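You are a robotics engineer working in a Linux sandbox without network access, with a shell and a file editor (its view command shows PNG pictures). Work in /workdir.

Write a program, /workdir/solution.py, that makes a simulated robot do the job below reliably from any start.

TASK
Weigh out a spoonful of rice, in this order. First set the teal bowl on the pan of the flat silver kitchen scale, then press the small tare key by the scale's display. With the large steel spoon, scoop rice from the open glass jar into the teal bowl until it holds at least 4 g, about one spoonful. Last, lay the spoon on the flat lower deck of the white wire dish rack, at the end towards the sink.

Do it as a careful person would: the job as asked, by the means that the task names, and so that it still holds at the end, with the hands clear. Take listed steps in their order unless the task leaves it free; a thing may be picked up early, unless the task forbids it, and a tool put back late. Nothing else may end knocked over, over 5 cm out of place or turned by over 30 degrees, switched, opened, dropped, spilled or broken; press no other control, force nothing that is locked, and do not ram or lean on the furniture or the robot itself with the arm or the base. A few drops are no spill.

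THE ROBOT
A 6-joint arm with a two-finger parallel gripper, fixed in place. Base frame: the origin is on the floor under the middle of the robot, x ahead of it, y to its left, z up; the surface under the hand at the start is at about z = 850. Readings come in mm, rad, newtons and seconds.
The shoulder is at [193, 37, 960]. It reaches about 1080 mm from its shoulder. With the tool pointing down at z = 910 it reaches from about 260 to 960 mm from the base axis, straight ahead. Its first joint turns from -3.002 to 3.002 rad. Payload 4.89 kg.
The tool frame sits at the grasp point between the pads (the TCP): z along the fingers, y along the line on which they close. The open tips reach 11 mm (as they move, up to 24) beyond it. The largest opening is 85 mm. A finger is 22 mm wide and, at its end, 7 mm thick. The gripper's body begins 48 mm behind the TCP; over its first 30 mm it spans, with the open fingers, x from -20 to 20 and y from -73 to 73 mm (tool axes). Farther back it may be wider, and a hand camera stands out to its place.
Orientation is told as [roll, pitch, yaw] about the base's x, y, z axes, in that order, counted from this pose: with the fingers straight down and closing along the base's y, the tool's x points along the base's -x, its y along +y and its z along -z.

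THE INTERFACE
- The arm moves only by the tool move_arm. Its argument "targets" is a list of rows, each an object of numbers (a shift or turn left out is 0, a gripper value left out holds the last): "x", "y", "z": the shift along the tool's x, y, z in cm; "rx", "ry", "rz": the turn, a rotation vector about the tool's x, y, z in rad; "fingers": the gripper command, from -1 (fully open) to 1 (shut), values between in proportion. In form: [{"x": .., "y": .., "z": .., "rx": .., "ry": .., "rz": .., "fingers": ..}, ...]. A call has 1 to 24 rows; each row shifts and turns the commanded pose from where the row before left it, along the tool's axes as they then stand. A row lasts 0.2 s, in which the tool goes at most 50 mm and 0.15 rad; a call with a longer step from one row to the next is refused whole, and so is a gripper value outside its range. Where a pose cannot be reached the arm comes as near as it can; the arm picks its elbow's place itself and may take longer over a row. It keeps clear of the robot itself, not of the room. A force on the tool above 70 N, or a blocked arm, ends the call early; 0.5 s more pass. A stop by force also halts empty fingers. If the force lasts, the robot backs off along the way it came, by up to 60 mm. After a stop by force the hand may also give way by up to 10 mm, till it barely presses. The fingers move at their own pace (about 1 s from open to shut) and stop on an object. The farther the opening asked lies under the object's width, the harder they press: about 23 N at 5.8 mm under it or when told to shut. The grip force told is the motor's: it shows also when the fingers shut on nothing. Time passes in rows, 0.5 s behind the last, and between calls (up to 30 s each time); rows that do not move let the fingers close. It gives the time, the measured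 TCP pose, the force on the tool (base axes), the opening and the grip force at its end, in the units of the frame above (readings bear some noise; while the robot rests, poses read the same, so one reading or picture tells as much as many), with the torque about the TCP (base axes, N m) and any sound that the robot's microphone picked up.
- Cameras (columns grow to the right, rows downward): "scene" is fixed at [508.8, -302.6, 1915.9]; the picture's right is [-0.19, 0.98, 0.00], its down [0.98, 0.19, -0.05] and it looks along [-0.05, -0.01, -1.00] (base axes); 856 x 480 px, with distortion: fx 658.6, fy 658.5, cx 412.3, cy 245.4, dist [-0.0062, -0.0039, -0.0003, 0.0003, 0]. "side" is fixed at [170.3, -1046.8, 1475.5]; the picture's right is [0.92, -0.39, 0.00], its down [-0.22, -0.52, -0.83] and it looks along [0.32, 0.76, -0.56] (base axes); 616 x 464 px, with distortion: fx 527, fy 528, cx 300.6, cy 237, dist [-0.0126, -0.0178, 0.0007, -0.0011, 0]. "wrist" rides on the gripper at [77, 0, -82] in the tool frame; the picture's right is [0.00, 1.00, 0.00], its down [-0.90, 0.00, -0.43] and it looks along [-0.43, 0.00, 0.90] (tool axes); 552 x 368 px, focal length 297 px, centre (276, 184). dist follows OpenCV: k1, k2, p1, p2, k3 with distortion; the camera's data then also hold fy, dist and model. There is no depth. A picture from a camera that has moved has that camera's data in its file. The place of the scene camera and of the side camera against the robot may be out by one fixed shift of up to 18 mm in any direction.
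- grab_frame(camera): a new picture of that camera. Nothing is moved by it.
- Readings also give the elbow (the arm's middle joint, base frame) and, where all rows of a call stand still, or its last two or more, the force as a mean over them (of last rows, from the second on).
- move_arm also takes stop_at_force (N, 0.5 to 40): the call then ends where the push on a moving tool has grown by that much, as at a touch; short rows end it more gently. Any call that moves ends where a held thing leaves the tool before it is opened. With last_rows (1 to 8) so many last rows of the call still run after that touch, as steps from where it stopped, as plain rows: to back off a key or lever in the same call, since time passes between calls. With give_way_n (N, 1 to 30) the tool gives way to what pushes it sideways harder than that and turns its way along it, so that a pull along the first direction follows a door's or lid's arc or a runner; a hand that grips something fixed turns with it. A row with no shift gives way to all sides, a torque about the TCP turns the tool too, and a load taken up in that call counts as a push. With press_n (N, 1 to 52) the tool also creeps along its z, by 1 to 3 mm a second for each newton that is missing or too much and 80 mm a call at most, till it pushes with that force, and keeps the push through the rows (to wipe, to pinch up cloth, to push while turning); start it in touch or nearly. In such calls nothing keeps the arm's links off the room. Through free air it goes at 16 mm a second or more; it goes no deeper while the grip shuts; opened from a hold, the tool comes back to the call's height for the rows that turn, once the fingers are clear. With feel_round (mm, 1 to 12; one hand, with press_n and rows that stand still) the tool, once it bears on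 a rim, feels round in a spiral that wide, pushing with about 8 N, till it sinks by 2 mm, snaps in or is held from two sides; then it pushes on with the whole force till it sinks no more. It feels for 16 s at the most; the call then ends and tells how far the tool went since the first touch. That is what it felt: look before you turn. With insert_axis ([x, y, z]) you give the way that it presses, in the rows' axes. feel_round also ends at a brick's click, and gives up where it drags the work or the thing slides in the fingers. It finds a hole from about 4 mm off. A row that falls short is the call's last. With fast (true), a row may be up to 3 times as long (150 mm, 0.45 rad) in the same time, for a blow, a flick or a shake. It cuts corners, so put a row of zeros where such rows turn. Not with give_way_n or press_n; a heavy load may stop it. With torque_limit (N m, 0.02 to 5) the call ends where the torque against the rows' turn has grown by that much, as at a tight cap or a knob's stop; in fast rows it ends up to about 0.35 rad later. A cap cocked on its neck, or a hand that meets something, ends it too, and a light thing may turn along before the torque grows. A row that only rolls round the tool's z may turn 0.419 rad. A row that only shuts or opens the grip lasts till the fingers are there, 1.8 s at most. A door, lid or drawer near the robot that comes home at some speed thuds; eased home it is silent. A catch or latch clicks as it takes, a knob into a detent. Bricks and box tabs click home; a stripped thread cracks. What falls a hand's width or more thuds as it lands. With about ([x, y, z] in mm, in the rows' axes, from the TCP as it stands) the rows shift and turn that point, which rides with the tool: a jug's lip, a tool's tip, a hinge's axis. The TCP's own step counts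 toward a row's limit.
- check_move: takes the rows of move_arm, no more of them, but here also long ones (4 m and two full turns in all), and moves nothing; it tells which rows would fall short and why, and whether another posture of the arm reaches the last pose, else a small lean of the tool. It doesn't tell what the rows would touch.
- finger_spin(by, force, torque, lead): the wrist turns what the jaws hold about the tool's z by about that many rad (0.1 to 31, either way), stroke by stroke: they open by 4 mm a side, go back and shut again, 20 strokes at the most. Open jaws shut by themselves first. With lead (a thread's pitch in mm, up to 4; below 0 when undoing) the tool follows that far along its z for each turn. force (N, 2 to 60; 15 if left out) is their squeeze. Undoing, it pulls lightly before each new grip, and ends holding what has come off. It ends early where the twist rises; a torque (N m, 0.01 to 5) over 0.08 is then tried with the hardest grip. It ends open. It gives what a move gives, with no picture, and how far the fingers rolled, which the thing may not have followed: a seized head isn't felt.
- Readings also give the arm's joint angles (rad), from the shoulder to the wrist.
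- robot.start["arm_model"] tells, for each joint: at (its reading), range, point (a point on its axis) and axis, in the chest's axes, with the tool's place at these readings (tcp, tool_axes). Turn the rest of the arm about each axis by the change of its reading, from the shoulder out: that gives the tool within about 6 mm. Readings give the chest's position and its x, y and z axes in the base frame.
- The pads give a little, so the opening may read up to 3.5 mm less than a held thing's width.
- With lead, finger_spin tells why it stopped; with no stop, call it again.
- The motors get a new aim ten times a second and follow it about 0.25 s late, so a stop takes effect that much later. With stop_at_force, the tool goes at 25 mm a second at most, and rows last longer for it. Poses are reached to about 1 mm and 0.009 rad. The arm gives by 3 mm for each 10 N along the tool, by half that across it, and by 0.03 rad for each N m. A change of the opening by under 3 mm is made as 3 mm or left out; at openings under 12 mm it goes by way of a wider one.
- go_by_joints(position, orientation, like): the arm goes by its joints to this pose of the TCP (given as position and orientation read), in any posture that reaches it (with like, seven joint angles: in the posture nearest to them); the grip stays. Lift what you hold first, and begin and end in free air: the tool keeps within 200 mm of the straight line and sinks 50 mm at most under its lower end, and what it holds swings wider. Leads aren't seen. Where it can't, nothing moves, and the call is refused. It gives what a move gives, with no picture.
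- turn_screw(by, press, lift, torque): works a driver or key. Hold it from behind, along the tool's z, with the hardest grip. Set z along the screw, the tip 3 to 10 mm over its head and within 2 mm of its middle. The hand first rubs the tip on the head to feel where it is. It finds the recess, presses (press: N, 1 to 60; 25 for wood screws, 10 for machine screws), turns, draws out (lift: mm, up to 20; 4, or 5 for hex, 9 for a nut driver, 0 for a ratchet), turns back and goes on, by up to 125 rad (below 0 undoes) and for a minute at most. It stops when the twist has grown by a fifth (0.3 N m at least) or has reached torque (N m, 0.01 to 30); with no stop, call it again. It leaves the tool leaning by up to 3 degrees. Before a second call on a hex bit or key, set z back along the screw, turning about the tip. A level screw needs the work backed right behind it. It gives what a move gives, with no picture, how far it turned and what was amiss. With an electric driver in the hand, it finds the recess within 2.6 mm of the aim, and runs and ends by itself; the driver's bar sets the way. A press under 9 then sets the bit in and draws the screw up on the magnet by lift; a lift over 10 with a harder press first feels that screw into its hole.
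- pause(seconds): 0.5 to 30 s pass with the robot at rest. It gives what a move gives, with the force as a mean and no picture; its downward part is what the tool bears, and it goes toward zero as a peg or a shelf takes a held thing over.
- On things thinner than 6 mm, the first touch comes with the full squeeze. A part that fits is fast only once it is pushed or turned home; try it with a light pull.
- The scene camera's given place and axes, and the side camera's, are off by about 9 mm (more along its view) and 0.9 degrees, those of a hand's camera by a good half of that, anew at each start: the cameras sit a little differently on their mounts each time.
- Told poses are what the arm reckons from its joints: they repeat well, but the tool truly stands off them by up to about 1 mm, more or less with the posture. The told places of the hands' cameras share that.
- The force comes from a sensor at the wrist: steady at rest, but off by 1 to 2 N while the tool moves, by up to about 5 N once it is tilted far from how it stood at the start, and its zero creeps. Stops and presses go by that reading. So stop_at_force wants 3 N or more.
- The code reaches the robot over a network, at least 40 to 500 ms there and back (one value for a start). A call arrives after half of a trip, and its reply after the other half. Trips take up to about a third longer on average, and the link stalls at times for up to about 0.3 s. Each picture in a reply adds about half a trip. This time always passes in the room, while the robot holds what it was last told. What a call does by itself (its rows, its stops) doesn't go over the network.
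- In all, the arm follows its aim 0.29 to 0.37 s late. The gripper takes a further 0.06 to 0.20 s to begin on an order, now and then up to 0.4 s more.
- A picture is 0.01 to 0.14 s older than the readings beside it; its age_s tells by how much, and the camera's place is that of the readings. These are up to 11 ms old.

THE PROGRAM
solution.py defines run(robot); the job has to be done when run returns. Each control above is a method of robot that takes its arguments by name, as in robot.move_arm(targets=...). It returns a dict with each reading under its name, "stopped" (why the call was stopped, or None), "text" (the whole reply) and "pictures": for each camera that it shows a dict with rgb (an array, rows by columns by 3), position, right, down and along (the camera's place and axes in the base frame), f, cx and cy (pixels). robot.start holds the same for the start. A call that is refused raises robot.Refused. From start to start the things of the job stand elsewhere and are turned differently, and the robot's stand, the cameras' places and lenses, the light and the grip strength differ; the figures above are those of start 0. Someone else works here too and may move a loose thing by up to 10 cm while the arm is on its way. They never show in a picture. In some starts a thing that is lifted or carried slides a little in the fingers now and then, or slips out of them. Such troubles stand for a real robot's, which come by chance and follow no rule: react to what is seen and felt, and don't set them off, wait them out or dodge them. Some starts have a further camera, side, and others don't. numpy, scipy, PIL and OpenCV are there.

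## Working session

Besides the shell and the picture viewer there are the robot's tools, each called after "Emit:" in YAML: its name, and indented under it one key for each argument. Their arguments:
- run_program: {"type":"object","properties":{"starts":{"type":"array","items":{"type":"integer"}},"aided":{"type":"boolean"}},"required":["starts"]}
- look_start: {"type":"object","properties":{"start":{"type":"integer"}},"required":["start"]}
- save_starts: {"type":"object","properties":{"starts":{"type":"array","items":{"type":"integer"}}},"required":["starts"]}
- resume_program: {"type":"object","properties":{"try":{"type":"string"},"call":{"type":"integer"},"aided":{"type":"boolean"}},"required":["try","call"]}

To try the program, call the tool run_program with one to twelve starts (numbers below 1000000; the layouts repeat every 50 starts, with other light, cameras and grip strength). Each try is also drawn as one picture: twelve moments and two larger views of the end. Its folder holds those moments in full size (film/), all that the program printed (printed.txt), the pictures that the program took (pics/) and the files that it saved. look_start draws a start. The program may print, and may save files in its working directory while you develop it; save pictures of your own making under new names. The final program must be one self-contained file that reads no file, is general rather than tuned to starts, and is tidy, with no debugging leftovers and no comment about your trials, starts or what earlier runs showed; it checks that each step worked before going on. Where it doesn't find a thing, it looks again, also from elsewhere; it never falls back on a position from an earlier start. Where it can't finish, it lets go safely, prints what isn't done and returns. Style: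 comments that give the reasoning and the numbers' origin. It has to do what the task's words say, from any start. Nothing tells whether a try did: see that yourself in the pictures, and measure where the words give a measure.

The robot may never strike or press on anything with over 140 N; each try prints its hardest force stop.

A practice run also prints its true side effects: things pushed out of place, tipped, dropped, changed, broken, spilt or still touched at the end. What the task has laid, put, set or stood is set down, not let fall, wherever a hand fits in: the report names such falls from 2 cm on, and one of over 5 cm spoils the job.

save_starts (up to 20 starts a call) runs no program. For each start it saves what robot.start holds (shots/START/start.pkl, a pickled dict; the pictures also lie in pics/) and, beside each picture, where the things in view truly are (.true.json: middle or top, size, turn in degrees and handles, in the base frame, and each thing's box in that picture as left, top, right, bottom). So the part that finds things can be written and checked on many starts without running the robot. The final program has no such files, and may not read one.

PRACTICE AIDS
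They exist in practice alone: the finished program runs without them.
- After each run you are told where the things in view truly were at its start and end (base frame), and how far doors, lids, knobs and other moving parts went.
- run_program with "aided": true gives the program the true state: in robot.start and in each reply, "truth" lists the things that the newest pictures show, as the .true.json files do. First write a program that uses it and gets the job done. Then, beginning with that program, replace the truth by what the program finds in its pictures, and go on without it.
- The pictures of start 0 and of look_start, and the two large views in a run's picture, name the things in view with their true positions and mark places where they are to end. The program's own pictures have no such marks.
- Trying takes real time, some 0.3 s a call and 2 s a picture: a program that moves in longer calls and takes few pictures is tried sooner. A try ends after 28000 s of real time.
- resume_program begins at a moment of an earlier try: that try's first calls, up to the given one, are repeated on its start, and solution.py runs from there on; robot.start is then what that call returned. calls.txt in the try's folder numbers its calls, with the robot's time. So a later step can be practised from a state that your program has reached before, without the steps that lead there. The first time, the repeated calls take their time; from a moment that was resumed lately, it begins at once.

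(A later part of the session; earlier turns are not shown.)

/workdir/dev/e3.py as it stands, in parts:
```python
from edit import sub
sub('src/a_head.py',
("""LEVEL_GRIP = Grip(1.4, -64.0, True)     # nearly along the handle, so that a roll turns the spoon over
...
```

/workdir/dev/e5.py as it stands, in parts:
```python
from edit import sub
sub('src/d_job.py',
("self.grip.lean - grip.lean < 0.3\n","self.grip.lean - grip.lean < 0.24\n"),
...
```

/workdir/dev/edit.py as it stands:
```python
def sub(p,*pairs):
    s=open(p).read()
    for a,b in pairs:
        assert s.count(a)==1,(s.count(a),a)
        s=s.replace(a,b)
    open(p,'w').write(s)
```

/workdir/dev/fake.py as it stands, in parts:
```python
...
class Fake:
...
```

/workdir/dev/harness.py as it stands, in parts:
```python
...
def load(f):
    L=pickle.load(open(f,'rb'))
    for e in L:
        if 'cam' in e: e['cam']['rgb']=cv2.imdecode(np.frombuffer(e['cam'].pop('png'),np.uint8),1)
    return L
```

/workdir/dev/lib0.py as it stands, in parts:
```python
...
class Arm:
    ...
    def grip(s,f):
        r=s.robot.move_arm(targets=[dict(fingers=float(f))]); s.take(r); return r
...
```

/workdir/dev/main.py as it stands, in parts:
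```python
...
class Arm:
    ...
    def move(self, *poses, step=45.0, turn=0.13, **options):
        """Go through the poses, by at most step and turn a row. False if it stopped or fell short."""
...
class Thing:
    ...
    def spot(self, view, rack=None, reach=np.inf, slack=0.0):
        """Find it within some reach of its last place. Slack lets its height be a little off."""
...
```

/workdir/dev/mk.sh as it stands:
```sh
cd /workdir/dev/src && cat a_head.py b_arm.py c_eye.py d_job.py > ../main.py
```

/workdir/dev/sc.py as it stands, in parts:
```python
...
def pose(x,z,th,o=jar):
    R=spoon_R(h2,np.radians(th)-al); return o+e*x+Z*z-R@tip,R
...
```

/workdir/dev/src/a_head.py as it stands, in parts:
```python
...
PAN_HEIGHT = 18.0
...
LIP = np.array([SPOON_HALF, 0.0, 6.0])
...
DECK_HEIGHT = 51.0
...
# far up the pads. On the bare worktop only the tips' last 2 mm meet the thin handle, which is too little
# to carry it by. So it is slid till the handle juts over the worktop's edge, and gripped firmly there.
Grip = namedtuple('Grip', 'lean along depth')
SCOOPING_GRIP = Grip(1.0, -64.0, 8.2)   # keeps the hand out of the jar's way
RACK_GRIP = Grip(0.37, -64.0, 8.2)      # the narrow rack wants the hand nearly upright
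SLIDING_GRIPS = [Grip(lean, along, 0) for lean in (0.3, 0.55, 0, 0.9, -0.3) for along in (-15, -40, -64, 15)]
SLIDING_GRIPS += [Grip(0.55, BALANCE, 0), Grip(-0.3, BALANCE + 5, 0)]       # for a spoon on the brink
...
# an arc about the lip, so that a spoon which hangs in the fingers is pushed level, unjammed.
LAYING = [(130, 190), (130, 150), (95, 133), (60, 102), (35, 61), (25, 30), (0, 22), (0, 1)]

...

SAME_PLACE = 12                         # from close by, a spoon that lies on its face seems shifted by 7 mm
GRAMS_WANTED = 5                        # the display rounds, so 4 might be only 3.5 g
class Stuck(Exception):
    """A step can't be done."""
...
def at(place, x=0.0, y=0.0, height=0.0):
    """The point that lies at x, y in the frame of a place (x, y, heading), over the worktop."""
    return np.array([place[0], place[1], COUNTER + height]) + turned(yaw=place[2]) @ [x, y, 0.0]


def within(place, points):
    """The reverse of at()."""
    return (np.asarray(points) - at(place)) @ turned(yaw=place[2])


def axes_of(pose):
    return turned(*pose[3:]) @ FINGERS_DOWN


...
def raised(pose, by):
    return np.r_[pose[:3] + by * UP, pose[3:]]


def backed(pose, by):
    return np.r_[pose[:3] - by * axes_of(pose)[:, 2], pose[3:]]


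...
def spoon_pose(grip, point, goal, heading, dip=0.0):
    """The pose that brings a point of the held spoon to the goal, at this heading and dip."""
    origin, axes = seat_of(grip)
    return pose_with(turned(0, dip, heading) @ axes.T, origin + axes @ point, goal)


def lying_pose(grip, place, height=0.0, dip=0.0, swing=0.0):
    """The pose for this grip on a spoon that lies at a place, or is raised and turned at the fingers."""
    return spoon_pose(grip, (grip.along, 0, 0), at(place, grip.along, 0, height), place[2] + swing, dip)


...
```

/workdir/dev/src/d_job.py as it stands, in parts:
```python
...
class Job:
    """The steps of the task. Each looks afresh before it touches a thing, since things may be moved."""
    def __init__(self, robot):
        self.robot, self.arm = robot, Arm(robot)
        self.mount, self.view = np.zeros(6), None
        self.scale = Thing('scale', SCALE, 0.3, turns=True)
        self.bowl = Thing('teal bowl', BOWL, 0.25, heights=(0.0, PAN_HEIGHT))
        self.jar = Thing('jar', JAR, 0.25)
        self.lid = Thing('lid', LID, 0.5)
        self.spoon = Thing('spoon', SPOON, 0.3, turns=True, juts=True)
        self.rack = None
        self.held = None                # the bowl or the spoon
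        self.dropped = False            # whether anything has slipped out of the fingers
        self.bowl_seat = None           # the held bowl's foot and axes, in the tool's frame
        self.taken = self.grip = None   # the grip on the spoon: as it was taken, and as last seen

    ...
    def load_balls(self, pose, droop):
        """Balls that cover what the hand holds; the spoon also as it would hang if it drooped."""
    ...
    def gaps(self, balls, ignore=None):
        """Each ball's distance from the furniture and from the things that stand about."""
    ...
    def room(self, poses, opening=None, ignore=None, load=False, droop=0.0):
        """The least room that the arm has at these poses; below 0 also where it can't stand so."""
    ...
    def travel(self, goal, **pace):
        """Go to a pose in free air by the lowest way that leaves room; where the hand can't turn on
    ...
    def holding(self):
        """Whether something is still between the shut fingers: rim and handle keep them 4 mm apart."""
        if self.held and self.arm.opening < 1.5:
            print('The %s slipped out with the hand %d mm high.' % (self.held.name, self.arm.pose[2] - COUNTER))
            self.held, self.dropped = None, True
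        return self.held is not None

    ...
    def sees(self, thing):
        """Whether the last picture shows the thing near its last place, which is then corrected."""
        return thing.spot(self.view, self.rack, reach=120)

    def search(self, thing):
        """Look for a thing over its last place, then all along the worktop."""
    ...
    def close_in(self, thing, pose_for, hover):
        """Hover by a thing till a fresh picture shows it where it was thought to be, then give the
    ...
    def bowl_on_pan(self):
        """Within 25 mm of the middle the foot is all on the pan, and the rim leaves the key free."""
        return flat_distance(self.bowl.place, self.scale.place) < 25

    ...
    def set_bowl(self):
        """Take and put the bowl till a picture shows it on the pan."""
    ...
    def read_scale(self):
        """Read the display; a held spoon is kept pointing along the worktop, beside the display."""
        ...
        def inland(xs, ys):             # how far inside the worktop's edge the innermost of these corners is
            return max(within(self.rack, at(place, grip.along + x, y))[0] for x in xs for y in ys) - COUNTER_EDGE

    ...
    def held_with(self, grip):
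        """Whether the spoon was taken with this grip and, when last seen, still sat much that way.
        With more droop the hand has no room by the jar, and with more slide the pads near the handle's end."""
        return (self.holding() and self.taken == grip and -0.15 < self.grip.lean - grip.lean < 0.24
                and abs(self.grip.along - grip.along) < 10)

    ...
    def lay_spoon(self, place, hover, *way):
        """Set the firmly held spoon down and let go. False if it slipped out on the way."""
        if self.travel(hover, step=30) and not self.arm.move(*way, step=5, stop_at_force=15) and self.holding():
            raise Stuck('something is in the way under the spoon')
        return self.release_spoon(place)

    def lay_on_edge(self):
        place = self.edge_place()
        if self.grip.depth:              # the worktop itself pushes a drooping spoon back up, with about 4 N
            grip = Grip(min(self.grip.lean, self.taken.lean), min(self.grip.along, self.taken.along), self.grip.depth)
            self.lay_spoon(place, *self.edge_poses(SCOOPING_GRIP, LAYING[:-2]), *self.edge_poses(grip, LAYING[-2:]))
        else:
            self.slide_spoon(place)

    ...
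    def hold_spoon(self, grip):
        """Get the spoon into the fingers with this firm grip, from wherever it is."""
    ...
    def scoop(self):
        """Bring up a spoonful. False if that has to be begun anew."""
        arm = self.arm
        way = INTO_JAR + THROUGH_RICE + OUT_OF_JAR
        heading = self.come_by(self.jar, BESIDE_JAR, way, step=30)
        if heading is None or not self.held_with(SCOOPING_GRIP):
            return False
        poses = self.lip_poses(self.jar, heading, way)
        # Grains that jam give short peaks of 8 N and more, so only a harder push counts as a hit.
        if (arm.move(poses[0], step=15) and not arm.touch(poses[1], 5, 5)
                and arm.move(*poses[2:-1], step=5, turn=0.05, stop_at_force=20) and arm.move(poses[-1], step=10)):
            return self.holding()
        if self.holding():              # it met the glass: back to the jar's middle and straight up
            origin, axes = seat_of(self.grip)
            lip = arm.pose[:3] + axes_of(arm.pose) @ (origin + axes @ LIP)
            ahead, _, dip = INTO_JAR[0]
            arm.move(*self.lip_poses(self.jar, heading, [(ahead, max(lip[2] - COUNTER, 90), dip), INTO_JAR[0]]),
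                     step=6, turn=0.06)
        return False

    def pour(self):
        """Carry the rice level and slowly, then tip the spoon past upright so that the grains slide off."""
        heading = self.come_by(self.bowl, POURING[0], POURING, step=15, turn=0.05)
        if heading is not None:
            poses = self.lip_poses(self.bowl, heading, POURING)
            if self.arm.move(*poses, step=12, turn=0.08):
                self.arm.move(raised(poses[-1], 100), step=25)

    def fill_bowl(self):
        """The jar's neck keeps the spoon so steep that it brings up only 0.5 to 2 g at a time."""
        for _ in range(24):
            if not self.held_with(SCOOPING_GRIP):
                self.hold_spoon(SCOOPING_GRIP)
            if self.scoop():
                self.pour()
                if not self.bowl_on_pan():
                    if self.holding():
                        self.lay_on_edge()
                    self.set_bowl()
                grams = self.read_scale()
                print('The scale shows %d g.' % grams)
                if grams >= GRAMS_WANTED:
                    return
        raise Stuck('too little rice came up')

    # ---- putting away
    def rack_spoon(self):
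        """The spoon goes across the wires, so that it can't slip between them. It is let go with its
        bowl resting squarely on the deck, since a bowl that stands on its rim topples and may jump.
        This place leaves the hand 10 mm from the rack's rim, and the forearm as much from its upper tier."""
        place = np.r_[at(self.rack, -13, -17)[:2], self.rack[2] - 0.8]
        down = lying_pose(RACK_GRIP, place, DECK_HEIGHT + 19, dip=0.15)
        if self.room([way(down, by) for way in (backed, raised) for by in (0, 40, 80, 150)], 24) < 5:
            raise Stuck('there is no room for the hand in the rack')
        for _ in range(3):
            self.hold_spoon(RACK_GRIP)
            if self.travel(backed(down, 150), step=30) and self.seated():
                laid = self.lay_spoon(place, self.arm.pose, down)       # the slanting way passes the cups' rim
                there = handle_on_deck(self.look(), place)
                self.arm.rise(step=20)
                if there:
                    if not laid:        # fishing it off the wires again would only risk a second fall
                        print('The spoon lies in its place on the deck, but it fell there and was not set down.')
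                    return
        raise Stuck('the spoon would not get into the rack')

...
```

Emit:
run_program:
  starts: [30,58,41,46,47,203,210,211,214,34]
  aided: true

```text
start 30: the program ran to its end; ended at 476 s after 285 calls; force stops 0; side effects: none; picture: runs/081_start30/film.png
truly, at the start (base frame, mm): bowl middle [592.0, -88.0, 880.0], turned 85.0 degrees; kitchen scale pan top [212.0, -571.0, 868.0], turned -135.0 degrees; kitchen scale tare button middle [99.0, -536.0, 869.0], slid to -0.0 (shut 0.0, open 2.0); spoon middle [396.0, -246.0, 853.0], turned -135.0 degrees; rice jar middle [360.0, -437.0, 924.0], turned 58.0 degrees; dish rack top [596.0, -603.0, 901.0], turned -135.0 degrees; kitchen scale middle [199.0, -558.0, 859.0], turned -135.0 degrees; hob power key middle [99.0, -667.0, 856.0], slid to -0.0 (shut 0.0, open 2.0); back ring key middle [60.0, -706.0, 856.0], slid to -0.0 (shut 0.0, open 2.0); front ring key middle [21.0, -745.0, 856.0], slid to -0.0 (shut 0.0, open 2.0)
truly, at the end (base frame, mm): bowl middle [212.0, -572.0, 898.0], turned 84.0 degrees; kitchen scale pan top [212.0, -571.0, 868.0], turned -135.0 degrees; kitchen scale tare button middle [99.0, -536.0, 869.0], slid to -0.0 (shut 0.0, open 2.0); spoon middle [460.0, -138.0, 853.0], turned -73.0 degrees; rice jar middle [360.0, -437.0, 924.0], turned 58.0 degrees; dish rack top [596.0, -603.0, 901.0], turned -135.0 degrees; lid middle [496.0, -416.0, 858.0], turned 135.0 degrees
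truly, parts that move: kitchen scale tare button slides from 0 (shut) to 2 (open) mm: -0 at the start, -0 to -0 on the way, -0 at the end; hob power key slides from 0 (shut) to 2 (open) mm: -0 at the start, -0 to -0 on the way, -0 at the end; back ring key slides from 0 (shut) to 2 (open) mm: -0 at the start, -0 to -0 on the way, -0 at the end; front ring key slides from 0 (shut) to 2 (open) mm: -0 at the start, -0 to -0 on the way, -0 at the end; hob minus key slides from 0 (shut) to 2 (open) mm: -0 at the start, -0 to -0 on the way, -0 at the end; tap spout turns from -28 (shut) to 28 (open) degrees: 0 at the start, 0 to 0 on the way, 0 at the end; left sink cupboard door turns from 0 (shut) to 88 (open) degrees: 0 at the start, 0 to 0 on the way, 0 at the end

start 58: the program ran to its end; ended at 486 s after 273 calls; force stops 0; side effects: none; picture: runs/081_start58/film.png
truly, at the start (base frame, mm): bowl middle [610.0, -155.0, 880.0], turned -178.0 degrees; kitchen scale pan top [170.0, -564.0, 868.0], turned -138.0 degrees; kitchen scale tare button middle [59.0, -524.0, 869.0], slid to -0.0 (shut 0.0, open 2.0); spoon middle [385.0, -279.0, 853.0], turned -133.0 degrees; rice jar middle [289.0, -434.0, 924.0], turned -80.0 degrees; dish rack top [551.0, -618.0, 901.0], turned -138.0 degrees; lid middle [462.0, -425.0, 858.0], turned 132.0 degrees
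truly, at the end (base frame, mm): bowl middle [169.0, -565.0, 898.0], turned -177.0 degrees; kitchen scale pan top [170.0, -564.0, 868.0], turned -138.0 degrees; kitchen scale tare button middle [59.0, -524.0, 869.0], slid to -0.0 (shut 0.0, open 2.0); spoon middle [441.0, -146.0, 853.0], turned -76.0 degrees; rice jar middle [289.0, -434.0, 924.0], turned -80.0 degrees; dish rack top [551.0, -618.0, 901.0], turned -138.0 degrees; lid middle [462.0, -425.0, 858.0], turned 132.0 degrees
truly, parts that move: kitchen scale tare button slides from 0 (shut) to 2 (open) mm: -0 at the start, -0 to -0 on the way, -0 at the end; hob power key slides from 0 (shut) to 2 (open) mm: -0 at the start, -0 to -0 on the way, -0 at the end; back ring key slides from 0 (shut) to 2 (open) mm: -0 at the start, -0 to -0 on the way, -0 at the end; front ring key slides from 0 (shut) to 2 (open) mm: -0 at the start, -0 to -0 on the way, -0 at the end; tap spout turns from -28 (shut) to 28 (open) degrees: 0 at the start, 0 to 0 on the way, 0 at the end; kitchen tap turns from 0 (shut) to 28 (open) degrees: -0 at the start, -0 to -0 on the way, -0 at the end; hob minus key slides from 0 (shut) to 2 (open) mm: -0 at the start, -0 to -0 on the way, -0 at the end; left sink cupboard door turns from 0 (shut) to 88 (open) degrees: 0 at the start, 0 to 0 on the way, 0 at the end

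start 41: the program ran to its end; ended at 527 s after 268 calls; force stops 0; side effects: none; picture: runs/081_start41/film.png
truly, at the start (base frame, mm): bowl middle [609.0, -89.0, 880.0], turned -82.0 degrees; kitchen scale pan top [189.0, -541.0, 868.0], turned -139.0 degrees; kitchen scale tare button middle [79.0, -498.0, 869.0], slid to -0.0 (shut 0.0, open 2.0); spoon middle [356.0, -240.0, 853.0], turned -135.0 degrees; rice jar middle [344.0, -433.0, 924.0], turned 20.0 degrees; dish rack top [569.0, -602.0, 901.0], turned -139.0 degrees; lid middle [483.0, -408.0, 858.0], turned 131.0 degrees
truly, at the end (base frame, mm): bowl middle [189.0, -540.0, 898.0], turned -77.0 degrees; kitchen scale pan top [189.0, -541.0, 868.0], turned -139.0 degrees; kitchen scale tare button middle [79.0, -498.0, 869.0], slid to -0.0 (shut 0.0, open 2.0); spoon middle [471.0, -127.0, 853.0], turned -78.0 degrees; rice jar middle [344.0, -433.0, 924.0], turned 20.0 degrees; dish rack top [569.0, -602.0, 901.0], turned -139.0 degrees; lid middle [483.0, -408.0, 858.0], turned 131.0 degrees
truly, parts that move: kitchen scale tare button slides from 0 (shut) to 2 (open) mm: -0 at the start, -0 to -0 on the way, -0 at the end; hob power key slides from 0 (shut) to 2 (open) mm: -0 at the start, -0 to -0 on the way, -0 at the end; back ring key slides from 0 (shut) to 2 (open) mm: -0 at the start, -0 to -0 on the way, -0 at the end; front ring key slides from 0 (shut) to 2 (open) mm: -0 at the start, -0 to -0 on the way, -0 at the end; hob minus key slides from 0 (shut) to 2 (open) mm: -0 at the start, -0 to -0 on the way, -0 at the end; tap spout turns from -28 (shut) to 28 (open) degrees: 0 at the start, 0 to 0 on the way, 0 at the end; hob plus key slides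 from 0 (shut) to 2 (open) mm: -0 at the start, -0 to -0 on the way, -0 at the end; left sink cupboard door turns from 0 (shut) to 88 (open) degrees: 0 at the start, 0 to 0 on the way, 0 at the end

start 46: the program ran to its end; ended at 442 s after 261 calls; force stops 0; side effects: none; picture: runs/081_start46/film.png
truly, at the start (base frame, mm): bowl middle [640.0, -143.0, 880.0], turned -122.0 degrees; kitchen scale pan top [297.0, -561.0, 868.0], turned -131.0 degrees; kitchen scale tare button middle [182.0, -534.0, 869.0], slid to -0.0 (shut 0.0, open 2.0); spoon middle [362.0, -315.0, 853.0], turned 42.0 degrees; rice jar middle [445.0, -441.0, 924.0], turned -101.0 degrees; dish rack top [682.0, -569.0, 901.0], turned -131.0 degrees; kitchen scale middle [283.0, -549.0, 859.0], turned -131.0 degrees; hob power key middle [190.0, -665.0, 856.0], slid to -0.0 (shut 0.0, open 2.0); back ring key middle [154.0, -706.0, 856.0], slid to -0.0 (shut 0.0, open 2.0)
truly, at the end (base frame, mm): bowl middle [301.0, -558.0, 898.0], turned -120.0 degrees; kitchen scale pan top [297.0, -561.0, 868.0], turned -131.0 degrees; kitchen scale tare button middle [182.0, -534.0, 869.0], slid to -0.0 (shut 0.0, open 2.0); spoon middle [520.0, -114.0, 853.0], turned -70.0 degrees; rice jar middle [445.0, -441.0, 924.0], turned -101.0 degrees; dish rack top [682.0, -569.0, 901.0], turned -131.0 degrees; lid middle [570.0, -388.0, 858.0], turned 139.0 degrees
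truly, parts that move: kitchen scale tare button slides from 0 (shut) to 2 (open) mm: -0 at the start, -0 to -0 on the way, -0 at the end; hob power key slides from 0 (shut) to 2 (open) mm: -0 at the start, -0 to -0 on the way, -0 at the end; back ring key slides from 0 (shut) to 2 (open) mm: -0 at the start, -0 to -0 on the way, -0 at the end; front ring key slides from 0 (shut) to 2 (open) mm: -0 at the start, -0 to -0 on the way, -0 at the end; hob minus key slides from 0 (shut) to 2 (open) mm: -0 at the start, -0 to -0 on the way, -0 at the end; tap spout turns from -28 (shut) to 28 (open) degrees: 0 at the start, 0 to 0 on the way, 0 at the end; kitchen tap turns from 0 (shut) to 28 (open) degrees: -0 at the start, -0 to -0 on the way, -0 at the end; hob plus key slides from 0 (shut) to 2 (open) mm: -0 at the start, -0 to -0 on the way, -0 at the end

start 47: the program ran to its end; ended at 458 s after 256 calls; force stops 0; side effects: none; picture: runs/081_start47/film.png
truly, at the start (base frame, mm): bowl middle [676.0, -138.0, 880.0], turned 24.0 degrees; kitchen scale pan top [302.0, -576.0, 868.0], turned -132.0 degrees; kitchen scale tare button middle [188.0, -548.0, 869.0], slid to -0.0 (shut 0.0, open 2.0); spoon middle [469.0, -242.0, 853.0], turned -132.0 degrees; rice jar middle [384.0, -425.0, 924.0], turned 137.0 degrees; dish rack top [688.0, -587.0, 901.0], turned -132.0 degrees
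truly, at the end (base frame, mm): bowl middle [303.0, -576.0, 898.0], turned 25.0 degrees; kitchen scale pan top [302.0, -576.0, 868.0], turned -132.0 degrees; kitchen scale tare button middle [188.0, -548.0, 869.0], slid to -0.0 (shut 0.0, open 2.0); spoon middle [534.0, -181.0, 853.0], turned -82.0 degrees; rice jar middle [384.0, -425.0, 924.0], turned 137.0 degrees; dish rack top [688.0, -587.0, 901.0], turned -132.0 degrees; lid middle [577.0, -405.0, 858.0], turned 138.0 degrees
truly, parts that move: kitchen scale tare button slides from 0 (shut) to 2 (open) mm: -0 at the start, -0 to -0 on the way, -0 at the end; hob power key slides from 0 (shut) to 2 (open) mm: -0 at the start, -0 to -0 on the way, -0 at the end; back ring key slides from 0 (shut) to 2 (open) mm: -0 at the start, -0 to -0 on the way, -0 at the end; front ring key slides from 0 (shut) to 2 (open) mm: -0 at the start, -0 to -0 on the way, -0 at the end; hob minus key slides from 0 (shut) to 2 (open) mm: -0 at the start, -0 to -0 on the way, -0 at the end; tap spout turns from -28 (shut) to 28 (open) degrees: 0 at the start, 0 to 0 on the way, 0 at the end; kitchen tap turns from 0 (shut) to 28 (open) degrees: -0 at the start, -0 to -0 on the way, -0 at the end; hob plus key slides from 0 (shut) to 2 (open) mm: -0 at the start, -0 to -0 on the way, -0 at the end

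start 203: the program ran to its end; ended at 483 s after 278 calls; force stops 0; side effects: none; picture: runs/081_start203/film.png
truly, at the start (base frame, mm): bowl middle [730.0, -63.0, 880.0], turned 76.0 degrees; kitchen scale pan top [340.0, -555.0, 868.0], turned -131.0 degrees; kitchen scale tare button middle [226.0, -528.0, 869.0], slid to -0.0 (shut 0.0, open 2.0); spoon middle [487.0, -260.0, 853.0], turned 39.0 degrees; rice jar middle [508.0, -422.0, 924.0], turned 46.0 degrees; dish rack top [726.0, -564.0, 901.0], turned -131.0 degrees
truly, at the end (base frame, mm): bowl middle [340.0, -555.0, 898.0], turned 81.0 degrees; kitchen scale pan top [340.0, -555.0, 868.0], turned -131.0 degrees; kitchen scale tare button middle [226.0, -528.0, 869.0], slid to -0.0 (shut 0.0, open 2.0); spoon middle [562.0, -110.0, 853.0], turned -70.0 degrees; rice jar middle [508.0, -422.0, 924.0], turned 46.0 degrees; dish rack top [726.0, -564.0, 901.0], turned -131.0 degrees; lid middle [614.0, -384.0, 858.0], turned 139.0 degrees
truly, parts that move: kitchen scale tare button slides from 0 (shut) to 2 (open) mm: -0 at the start, -0 to -0 on the way, -0 at the end; hob power key slides from 0 (shut) to 2 (open) mm: -0 at the start, -0 to -0 on the way, -0 at the end; back ring key slides from 0 (shut) to 2 (open) mm: -0 at the start, -0 to -0 on the way, -0 at the end; front ring key slides from 0 (shut) to 2 (open) mm: -0 at the start, -0 to -0 on the way, -0 at the end; hob minus key slides from 0 (shut) to 2 (open) mm: -0 at the start, -0 to -0 on the way, -0 at the end; tap spout turns from -28 (shut) to 28 (open) degrees: 0 at the start, 0 to 0 on the way, 0 at the end; kitchen tap turns from 0 (shut) to 28 (open) degrees: -0 at the start, -0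 to -0 on the way, -0 at the end; left sink cupboard door turns from 0 (shut) to 88 (open) degrees: 0 at the start, 0 to 0 on the way, 0 at the end

start 210: the program ran to its end; ended at 452 s after 261 calls; force stops 0; side effects: none; picture: runs/081_start210/film.png
truly, at the start (base frame, mm): bowl middle [673.0, -70.0, 880.0], turned -102.0 degrees; kitchen scale pan top [344.0, -517.0, 868.0], turned -129.0 degrees; kitchen scale tare button middle [228.0, -495.0, 869.0], slid to -0.0 (shut 0.0, open 2.0); spoon middle [492.0, -175.0, 853.0], turned -129.0 degrees; rice jar middle [390.0, -346.0, 924.0], turned -78.0 degrees; dish rack top [729.0, -508.0, 901.0], turned -129.0 degrees; kitchen scale middle [330.0, -506.0, 859.0], turned -129.0 degrees; hob power key middle [242.0, -625.0, 856.0], slid to -0.0 (shut 0.0, open 2.0); back ring key middle [208.0, -668.0, 856.0], slid to -0.0 (shut 0.0, open 2.0)
truly, at the end (base frame, mm): bowl middle [345.0, -516.0, 898.0], turned -102.0 degrees; kitchen scale pan top [344.0, -517.0, 868.0], turned -129.0 degrees; kitchen scale tare button middle [228.0, -495.0, 869.0], slid to -0.0 (shut 0.0, open 2.0); spoon middle [546.0, -61.0, 853.0], turned -67.0 degrees; rice jar middle [390.0, -346.0, 924.0], turned -78.0 degrees; dish rack top [729.0, -508.0, 901.0], turned -129.0 degrees; lid middle [609.0, -333.0, 858.0], turned 141.0 degrees
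truly, parts that move: kitchen scale tare button slides from 0 (shut) to 2 (open) mm: -0 at the start, -0 to -0 on the way, -0 at the end; hob power key slides from 0 (shut) to 2 (open) mm: -0 at the start, -0 to -0 on the way, -0 at the end; back ring key slides from 0 (shut) to 2 (open) mm: -0 at the start, -0 to -0 on the way, -0 at the end; front ring key slides from 0 (shut) to 2 (open) mm: -0 at the start, -0 to -0 on the way, -0 at the end; hob minus key slides from 0 (shut) to 2 (open) mm: -0 at the start, -0 to -0 on the way, -0 at the end; tap spout turns from -28 (shut) to 28 (open) degrees: 0 at the start, 0 to 0 on the way, 0 at the end; kitchen tap turns from 0 (shut) to 28 (open) degrees: -0 at the start, -0 to -0 on the way, -0 at the end; cutlery drawer slides from 0 (shut) to 350 (open) mm: 0 at the start, 0 to 0 on the way, 0 at the end

start 211: the program ran to its end; ended at 477 s after 248 calls; force stops 0; side effects: spoon was let fall 2 cm into its place; picture: runs/081_start211/film.png
truly, at the start (base frame, mm): bowl middle [629.0, -83.0, 880.0], turned 40.0 degrees; kitchen scale pan top [268.0, -528.0, 868.0], turned -130.0 degrees; kitchen scale tare button middle [153.0, -503.0, 869.0], slid to -0.0 (shut 0.0, open 2.0); spoon middle [399.0, -163.0, 853.0], turned -126.0 degrees; rice jar middle [395.0, -406.0, 924.0], turned -122.0 degrees; dish rack top [653.0, -526.0, 901.0], turned -130.0 degrees; lid middle [537.0, -348.0, 858.0], turned 140.0 degrees
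truly, at the end (base frame, mm): bowl middle [269.0, -527.0, 898.0], turned 38.0 degrees; kitchen scale pan top [268.0, -528.0, 868.0], turned -130.0 degrees; kitchen scale tare button middle [153.0, -503.0, 869.0], slid to -0.0 (shut 0.0, open 2.0); spoon middle [494.0, -150.0, 853.0], turned -87.0 degrees; rice jar middle [395.0, -406.0, 924.0], turned -122.0 degrees; dish rack top [653.0, -526.0, 901.0], turned -130.0 degrees; lid middle [537.0, -348.0, 858.0], turned 140.0 degrees
truly, parts that move: kitchen scale tare button slides from 0 (shut) to 2 (open) mm: -0 at the start, -0 to -0 on the way, -0 at the end; hob power key slides from 0 (shut) to 2 (open) mm: -0 at the start, -0 to -0 on the way, -0 at the end; back ring key slides from 0 (shut) to 2 (open) mm: -0 at the start, -0 to -0 on the way, -0 at the end; front ring key slides from 0 (shut) to 2 (open) mm: -0 at the start, -0 to -0 on the way, -0 at the end; hob minus key slides from 0 (shut) to 2 (open) mm: -0 at the start, -0 to -0 on the way, -0 at the end; tap spout turns from -28 (shut) to 28 (open) degrees: 0 at the start, 0 to 0 on the way, 0 at the end; kitchen tap turns from 0 (shut) to 28 (open) degrees: -0 at the start, -0 to -0 on the way, -0 at the end; cutlery drawer slides from 0 (shut) to 350 (open) mm: 0 at the start, 0 to 0 on the way, 0 at the end

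start 214: the program ran to its end; ended at 519 s after 262 calls; force stops 0; side effects: none; picture: runs/081_start214/film.png
truly, at the start (base frame, mm): bowl middle [662.0, -29.0, 880.0], turned 11.0 degrees; kitchen scale pan top [315.0, -500.0, 868.0], turned -131.0 degrees; kitchen scale tare button middle [201.0, -474.0, 869.0], slid to -0.0 (shut 0.0, open 2.0); spoon middle [477.0, -220.0, 853.0], turned 133.0 degrees; rice jar middle [449.0, -407.0, 924.0], turned 143.0 degrees; dish rack top [701.0, -505.0, 901.0], turned -131.0 degrees; lid middle [587.0, -325.0, 858.0], turned 139.0 degrees
truly, at the end (base frame, mm): bowl middle [316.0, -499.0, 898.0], turned 11.0 degrees; kitchen scale pan top [315.0, -500.0, 868.0], turned -131.0 degrees; kitchen scale tare button middle [201.0, -474.0, 869.0], slid to -0.0 (shut 0.0, open 2.0); spoon middle [534.0, -49.0, 853.0], turned -69.0 degrees; rice jar middle [449.0, -407.0, 924.0], turned 143.0 degrees; dish rack top [701.0, -505.0, 901.0], turned -131.0 degrees; lid middle [587.0, -325.0, 858.0], turned 139.0 degrees
truly, parts that move: kitchen scale tare button slides from 0 (shut) to 2 (open) mm: -0 at the start, -0 to -0 on the way, -0 at the end; hob power key slides from 0 (shut) to 2 (open) mm: -0 at the start, -0 to -0 on the way, -0 at the end; back ring key slides from 0 (shut) to 2 (open) mm: -0 at the start, -0 to -0 on the way, -0 at the end; front ring key slides from 0 (shut) to 2 (open) mm: -0 at the start, -0 to -0 on the way, -0 at the end; hob minus key slides from 0 (shut) to 2 (open) mm: -0 at the start, -0 to -0 on the way, -0 at the end; tap spout turns from -28 (shut) to 28 (open) degrees: 0 at the start, 0 to 0 on the way, 0 at the end; kitchen tap turns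 from 0 (shut) to 28 (open) degrees: -0 at the start, -0 to -0 on the way, -0 at the end; left sink cupboard door turns from 0 (shut) to 88 (open) degrees: 0 at the start, 0 to 0 on the way, 0 at the end

start 34: the program ran to its end; ended at 467 s after 268 calls; force stops 0; side effects: none; picture: runs/081_start34/film.png
truly, at the start (base frame, mm): bowl middle [669.0, -149.0, 880.0], turned 39.0 degrees; kitchen scale pan top [307.0, -530.0, 868.0], turned -133.0 degrees; kitchen scale tare button middle [193.0, -499.0, 869.0], slid to -0.0 (shut 0.0, open 2.0); spoon middle [481.0, -199.0, 853.0], turned -133.0 degrees; rice jar middle [386.0, -363.0, 924.0], turned -166.0 degrees; dish rack top [692.0, -549.0, 901.0], turned -133.0 degrees; lid middle [585.0, -366.0, 858.0], turned 137.0 degrees; kitchen scale middle [294.0, -518.0, 859.0], turned -133.0 degrees
truly, at the end (base frame, mm): bowl middle [311.0, -528.0, 898.0], turned 35.0 degrees; kitchen scale pan top [307.0, -530.0, 868.0], turned -133.0 degrees; kitchen scale tare button middle [193.0, -499.0, 869.0], slid to -0.0 (shut 0.0, open 2.0); spoon middle [543.0, -90.0, 853.0], turned -71.0 degrees; rice jar middle [386.0, -363.0, 924.0], turned -166.0 degrees; dish rack top [692.0, -549.0, 901.0], turned -133.0 degrees; lid middle [585.0, -366.0, 858.0], turned 137.0 degrees
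truly, parts that move: kitchen scale tare button slides from 0 (shut) to 2 (open) mm: -0 at the start, -0 to -0 on the way, -0 at the end; hob power key slides from 0 (shut) to 2 (open) mm: -0 at the start, -0 to -0 on the way, -0 at the end; back ring key slides from 0 (shut) to 2 (open) mm: -0 at the start, -0 to -0 on the way, -0 at the end; front ring key slides from 0 (shut) to 2 (open) mm: -0 at the start, -0 to -0 on the way, -0 at the end; hob minus key slides from 0 (shut) to 2 (open) mm: -0 at the start, -0 to -0 on the way, -0 at the end; tap spout turns from -28 (shut) to 28 (open) degrees: 0 at the start, 0 to 0 on the way, 0 at the end; kitchen tap turns from 0 (shut) to 28 (open) degrees: -0 at the start, -0 to -0 on the way, -0 at the end; left sink cupboard door turns from 0 (shut) to 88 (open) degrees: 0 at the start, 0 to 0 on the way, 0 at the end
```

```bash
cd /workdir/dev; cp main_080.py ../solution.py; python3 - <<'E'
import glob,pickle
for f in sorted(glob.glob('../runs/081_*/grip.pkl')):
    o=pickle.load(open(f,'rb'))
    for v in 'AB': print(f[8:21],v,[r if isinstance(r,str) else (int(r[0][2]),r[1]) for w,r in o if w==v])
E
tail -qn1 ../runs/081_*/out.txt
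```

```text
081_start203/ A [(-3, 1), (-3, 0), (-1, 3), (1, 3), (4, 7)]
081_start203/ B [(3, 6), (-3, 1), (-3, 1), (1, 4), (0, 3)]
081_start210/ A [(-2, 0), (4, 6), (8, 11), (-2, 0), (0, 2)]
081_start210/ B [(2, 5), (-2, 1), (0, 2), (16, 14), (9, 10)]
081_start211/ A [(2, 3), (-2, 0), (5, 8), 'take', (4, 7)]
081_start211/ B [(13, 16), (0, 3), (5, 8), (0, 3), 'carry']
081_start214/ A [(1, 2), (1, 4), (3, 5), (0, 2), (-2, 0)]
081_start214/ B [(7, 8), (1, 3), (6, 8), (-3, 0), (14, 11)]
081_start30/g A [(0, 3), (7, 11), 'carry', (2, 4), 'carry']
081_start30/g B [(2, 4), (0, 3), (-3, 0), (1, 4), (0, 2)]
081_start34/g A [(0, 3), (0, 2), (4, 6), (6, 9), (3, 5)]
081_start34/g B [(2, 4), (6, 7), (9, 11), (11, 10), (19, 11)]
081_start41/g A [(-3, 0), (1, 3), (-3, 0), 'carry', (7, 10)]
081_start41/g B [(1, 4), (-2, 0), (4, 6), (14, 8), (2, 4)]
081_start46/g A [(2, 5), (-1, 3), (0, 2), (-2, 0), (3, 7)]
081_start46/g B [(9, 12), (-2, 0), (22, 9), (4, 7), (2, 4)]
081_start47/g A [(-3, 0), (2, 6), (1, 4), (0, 3), 'carry']
081_start47/g B [(1, 3), (13, 6), (-3, 0), (6, 9), (5, 8)]
081_start58/g A [(-3, 0), (0, 2), 'take', (-3, 0), (-3, 0)]
081_start58/g B [(-3, 0), (0, 2), (5, 7), (4, 7), (7, 11)]
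calls 279 pics 62 t 483.3 real 939
calls 262 pics 57 t 452.4 real 904
calls 249 pics 55 t 476.5 real 922
calls 263 pics 57 t 518.6 real 988
calls 286 pics 63 t 476.2 real 928
calls 269 pics 59 t 467.1 real 928
calls 269 pics 59 t 526.8 real 1011
calls 262 pics 56 t 442.2 real 890
calls 257 pics 57 t 457.7 real 910
calls 274 pics 62 t 485.4 real 942
```

```bash
cd /workdir/dev; cut -c1-170 ../runs/081_start211/out.txt; python3 - <<'E'
import harness,numpy as np
L=harness.load('../runs/081_start211/log.pkl')
for e in L[-12:]:
    s=e['truth'].get('spoon',{}); print(e['n'],e['tag'][-40:],e['rows'],e.get('position'),e.get('opening'),e.get('wrist_force'),str(e.get('stopped'))[:40],e.get('heard'),'spoon' in e['fresh'] and (s['centre'],s['tilt']))
print(L[-1]['truth']['spoon'])
E
cat wrap.py
```

```text
STOP 187 go stopped in row 3: the held thing left the tool; the commanded pose is now the measured one
STOP 245 go stopped in row 7: the held thing left the tool; the commanded pose is now the measured one
The spoon slipped out with the hand 66 mm high.
calls 249 pics 55 t 476.5 real 922
237 go 3 [450.1, -2.2, 908.4] 26.8 [0.7, -0.5, 0.2] None None ([479.0, -75.0, 853.0], 0)
238 go 0 None None None None None ([479.0, -75.0, 853.0], 0)
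239 go 2 [450.7, -3.1, 880.4] 26.8 [0.1, -0.1, 0.5] None None ([479.0, -75.0, 853.0], 0)
240 go 6 [450.7, -3.0, 858.6] 26.8 [0.3, -0.5, 0.6] None None ([479.0, -75.0, 853.0], 0)
241 go 0 None None None None None ([479.0, -75.0, 853.0], 0)
242 go 6 [453.9, -11.2, 856.1] 26.8 [0.3, 0.6, -0.2] None None ([479.0, -75.0, 853.0], 0)
243 go 1 [454.0, -11.2, 856.1] 11.6 [0.2, 0.7, -0.3] None None ([479.0, -75.0, 853.0], 0)
244 go 3 [453.6, -11.2, 885.4] 11.6 [0.3, 0.1, -0.7] None None ([479.0, -75.0, 883.0], 0)
245 go 24 [530.1, -34.8, 916.1] 0.0 [0.2, 0.5, -1.2] stopped in row 7: the held thing left th None ([494.0, -150.0, 853.0], 0)
246 go 4 [530.0, -34.7, 976.1] 0.0 [0.1, 0.2, -0.8] None None ([494.0, -150.0, 853.0], 0)
247 go 1 [530.2, -34.7, 976.1] 26.0 [0.0, 0.3, -0.9] None None ([494.0, -150.0, 853.0], 0)
248 go 8 [450.2, -1.6, 908.8] 26.0 [0.5, -0.4, -0.2] None None ([494.0, -150.0, 853.0], 0)
{'name': 'spoon', 'centre': [494.0, -150.0, 853.0], 'size': [189.0, 39.0, 6.0], 'yaw': -87.0, 'tilt': 0, 'foot_top_z': [850.0, 856.0]}
import sys; sys.path.insert(0,'/workdir/dev')
import main,harness
def run(robot): harness.go(robot,main.run)
```

```bash
cd /workdir/dev; python3 - <<'E'
from edit import sub
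sub('src/a_head.py',
("""# to carry it by. So it is slid till the handle juts over the worktop's edge, and gripped firmly there.
Grip = namedtuple('Grip', 'lean along depth')
SCOOPING_GRIP = Grip(1.0, -64.0, 8.2)   # keeps the hand out of the jar's way
RACK_GRIP = Grip(0.37, -64.0, 8.2)      # the narrow rack wants the hand nearly upright
""","""# to carry it by. So it is slid till the handle juts over the worktop's edge, and gripped firmly there:
# in the middle of the 37 mm long pads, where it is still held after it has slid by a centimetre.
Grip = namedtuple('Grip', 'lean along depth')
SCOOPING_GRIP = Grip(1.0, -79.0, 24)    # keeps the hand out of the jar's way
RACK_GRIP = Grip(0.42, -71.0, 20)       # the narrow rack wants the hand nearly upright
FINGERS_FRONT = -53.0                   # how far along the spoon the fingers reach in both
"""),
("LAYING = [(130, 190), (130, 150), (95, 133), (60, 102), (35, 61), (25, 30), (0, 22), (0, 1)]",
 "LAYING = [(130, 195), (130, 162), (95, 137), (62, 102), (40, 61), (31, 34), (0, 30), (0, 1)]"),
("SAME_PLACE = 12 ","MOST_LEAN = 1.15                        # leaning back farther, the hand would meet the forearm at some headings\nSAME_PLACE = 12 "))
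sub('src/d_job.py',
("""        self.bowl_seat = None  ""","""        self.laden = False              # whether there is rice on the spoon
        self.bowl_seat = None  """),
("""the way, it does so upright at either end. False if a load was lost.\"\"\"""","""the way, it does so upright at either end. False if a load was lost.\"\"\"
        lean = self.grip.lean - 0.6 if self.laden and self.held else 0      # rice stays on up to a dip of 0.7"""),
("([a, np.r_[spot[:3], 0, 0, a[5]], np.r_[spot[:3], 0, 0, b[5]], b, goal]","([a, np.r_[spot[:3], 0, lean, a[5]], np.r_[spot[:3], 0, lean, b[5]], b, goal]"),
("a held spoon is kept pointing along the worktop, beside the display.","a held spoon is kept over the bowl, since a few grains may still fall off it."),
("at(self.scale.place, -45, -15, PAN_HEIGHT), 340","at(self.scale.place, -33, 90, PAN_HEIGHT), 340"),
("at(place, grip.along + x, y))[0] for x","at(place, x, y))[0] for x"),
("inland((-11, 11), (-22, 22)) < -3","inland((FINGERS_FRONT - 22, FINGERS_FRONT), (-22, 22)) < -3"),
("margin = inland([0], (-13, 13))         #","margin = inland([grip.along], (-13, 13))        #"),
("self.close_in(self.spoon, on_handle, lambda pose: raised(pose, 50))","self.close_in(self.spoon, on_handle, lambda pose: raised(pose, 58 if grip.depth else 50))"),
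("raised(pose, 22 if grip.depth else 10)","raised(pose, 30 if grip.depth else 10)"),
("raised(arm.pose, 30 if grip.depth else 3)","raised(arm.pose, 36 if grip.depth else 3)"),
("at(corner, -SCOOPING_GRIP.along - 11, -22)","at(corner, -FINGERS_FRONT, -22)"),
("for height in (30, 190))","for height in (36, 195))"),
("""        if self.travel(hover, step=30) and not self.arm.move(*way, step=5, stop_at_force=15) and self.holding():
            raise Stuck('something is in the way under the spoon')
""","""        if self.travel(hover, step=30):
            self.arm.move(*way, step=5, stop_at_force=15)
            if self.holding() and self.arm.pose[2] > way[-1][2] + 20:      # more than it can sink in the pads
                raise Stuck('something is in the way under the spoon')
"""),
("""        frame = np.r_[vessel.place[:2], heading]
        return [spoon_pose(self.grip, LIP, at(frame, lip.ahead, lip.left, lip.height), heading, np.radians(lip.dip))
                for lip in itertools.starmap(Lip, way)]""","""        frame = np.r_[vessel.place[:2], heading]
        return [spoon_pose(self.grip, LIP, at(frame, lip.ahead, lip.left, lip.height), heading,
                           max(np.radians(lip.dip), self.grip.lean - MOST_LEAN))
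                for lip in itertools.starmap(Lip, way)]"""),
("""            if not self.sees(vessel):
                self.search(vessel)
""","""            if not self.sees(vessel):
                if self.laden:          # looking round would tip the rice out
                    self.lay_on_edge()
                self.search(vessel)
"""),
("""        \"\"\"Bring up a spoonful. False if that has to be begun anew.\"\"\"""","""        \"\"\"Bring up a spoonful, unless the spoon has to be taken anew or meets the glass.\"\"\""""),
("""        if heading is None or not self.held_with(SCOOPING_GRIP):
            return False
""","""        if heading is None or not self.held_with(SCOOPING_GRIP):
            return
"""),
("""            return self.holding()
        if self.holding():              # it met the glass: back to the jar's middle and straight up""","""            self.laden = True
        elif self.holding():            # back to the jar's middle and straight up"""),
("""                     step=6, turn=0.06)
        return False
""","""                     step=6, turn=0.06)
"""),
("""            if self.arm.move(*poses, step=12, turn=0.08):
""","""            if self.arm.move(*poses, step=12, turn=0.08):
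                self.laden = False
"""),
("""        for _ in range(24):
            if not self.held_with(SCOOPING_GRIP):
                self.hold_spoon(SCOOPING_GRIP)
            if self.scoop():
                self.pour()
                if not self.bowl_on_pan():
                    if self.holding():
                        self.lay_on_edge()
                    self.set_bowl()
                grams = self.read_scale()
                print('The scale shows %d g.' % grams)
                if grams >= GRAMS_WANTED:
                    return
""","""        for _ in range(24):
            if not self.held_with(SCOOPING_GRIP):
                self.hold_spoon(SCOOPING_GRIP)
            if not self.laden:
                self.scoop()
            if self.laden and self.pour():
                if not self.bowl_on_pan():
                    if self.holding():
                        self.lay_on_edge()
                    self.set_bowl()
                grams = self.read_scale()
                print('The scale shows %d g.' % grams)
                if grams >= GRAMS_WANTED:
                    return
"""),
("""                self.arm.move(raised(poses[-1], 100), step=25)
""","""                self.arm.move(raised(poses[-1], 100), step=25)
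        return not self.laden
"""),
("""        \"\"\"Carry the rice level and slowly, then tip the spoon past upright so that the grains slide off.\"\"\"""",
 """        \"\"\"Carry the rice level and slowly, then tip the spoon past upright so that the grains slide off.
        False if the spoon has to be taken anew first.\"\"\""""),
("down = lying_pose(RACK_GRIP, place, DECK_HEIGHT + 19, dip=0.15)","down = lying_pose(RACK_GRIP, place, DECK_HEIGHT + 27, dip=0.2)      # the finger tips 5 mm over the wires"),
("at(self.rack, -13, -17)[:2]","at(self.rack, -10, -20)[:2]"))
E
sh mk.sh; awk 'length>120' main.py; cat > t_rack.py <<'E'
import pickle,main as N,main_080 as O,numpy as np,fake
for k in (0,3,8,13,17,30,41):
    F=fake.Fake(k,np.random.default_rng(0),False); out=[]
    for M,pl,h,d in ((O,(-13,-17),19,.15),(N,(-10,-20),27,.2)):
        J=M.Job(F); J.rack=F.rack; J.scale.place=F.P['scale']; J.jar.place=F.P['jar']; J.held=J.spoon; J.grip=M.RACK_GRIP
        place=np.r_[M.at(J.rack,*pl)[:2],J.rack[2]-.8]; down=M.lying_pose(M.RACK_GRIP,place,51+h,dip=d)
        out+=[round(J.room([w(down,b) for w in (M.backed,M.raised) for b in (0,20,40,60,80,150)],24),1),round(min(J.gaps(J.load_balls(M.backed(down,b),0.1)).min() for b in range(0,150,5)),1),M.within(J.rack,down[:3]).round(1),M.within(J.rack,down[:3]+M.axes_of(down)@M.HEEL).round(1)[2]]
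    print(k,*out)
E
python3 t_rack.py
```

```text
0 9.8 8.1 [-60.   31.4  85.6] 59.6 8.3 6.1 [-60.1  31.6  82.1] 56.1
3 9.8 8.1 [-60.   31.4  85.6] 59.6 8.3 6.1 [-60.1  31.6  82.1] 56.1
8 9.8 8.1 [-60.   31.4  85.6] 59.6 8.3 6.1 [-60.1  31.6  82.1] 56.1
13 9.8 8.1 [-60.   31.4  85.6] 59.6 8.3 6.1 [-60.1  31.6  82.1] 56.1
17 9.8 8.1 [-60.   31.4  85.6] 59.6 8.3 6.1 [-60.1  31.6  82.1] 56.1
30 9.8 8.1 [-60.   31.4  85.6] 59.6 8.3 6.1 [-60.1  31.6  82.1] 56.1Traceback (most recent call last):
  File "/workdir/dev/t_rack.py", line 3, in <module>
    F=fake.Fake(k,np.random.default_rng(0),False); out=[]
  File "/workdir/dev/fake.py", line 15, in __init__
    s.start=pickle.load(open(f'/workdir/shots/{k}/start.pkl','rb')); T=truth(k); s.rng=rng
                        ~~~~^^^^^^^^^^^^^^^^^^^^^^^^^^^^^^^^^^^^^^
FileNotFoundError: [Errno 2] No such file or directory: '/workdir/shots/41/start.pkl'
```

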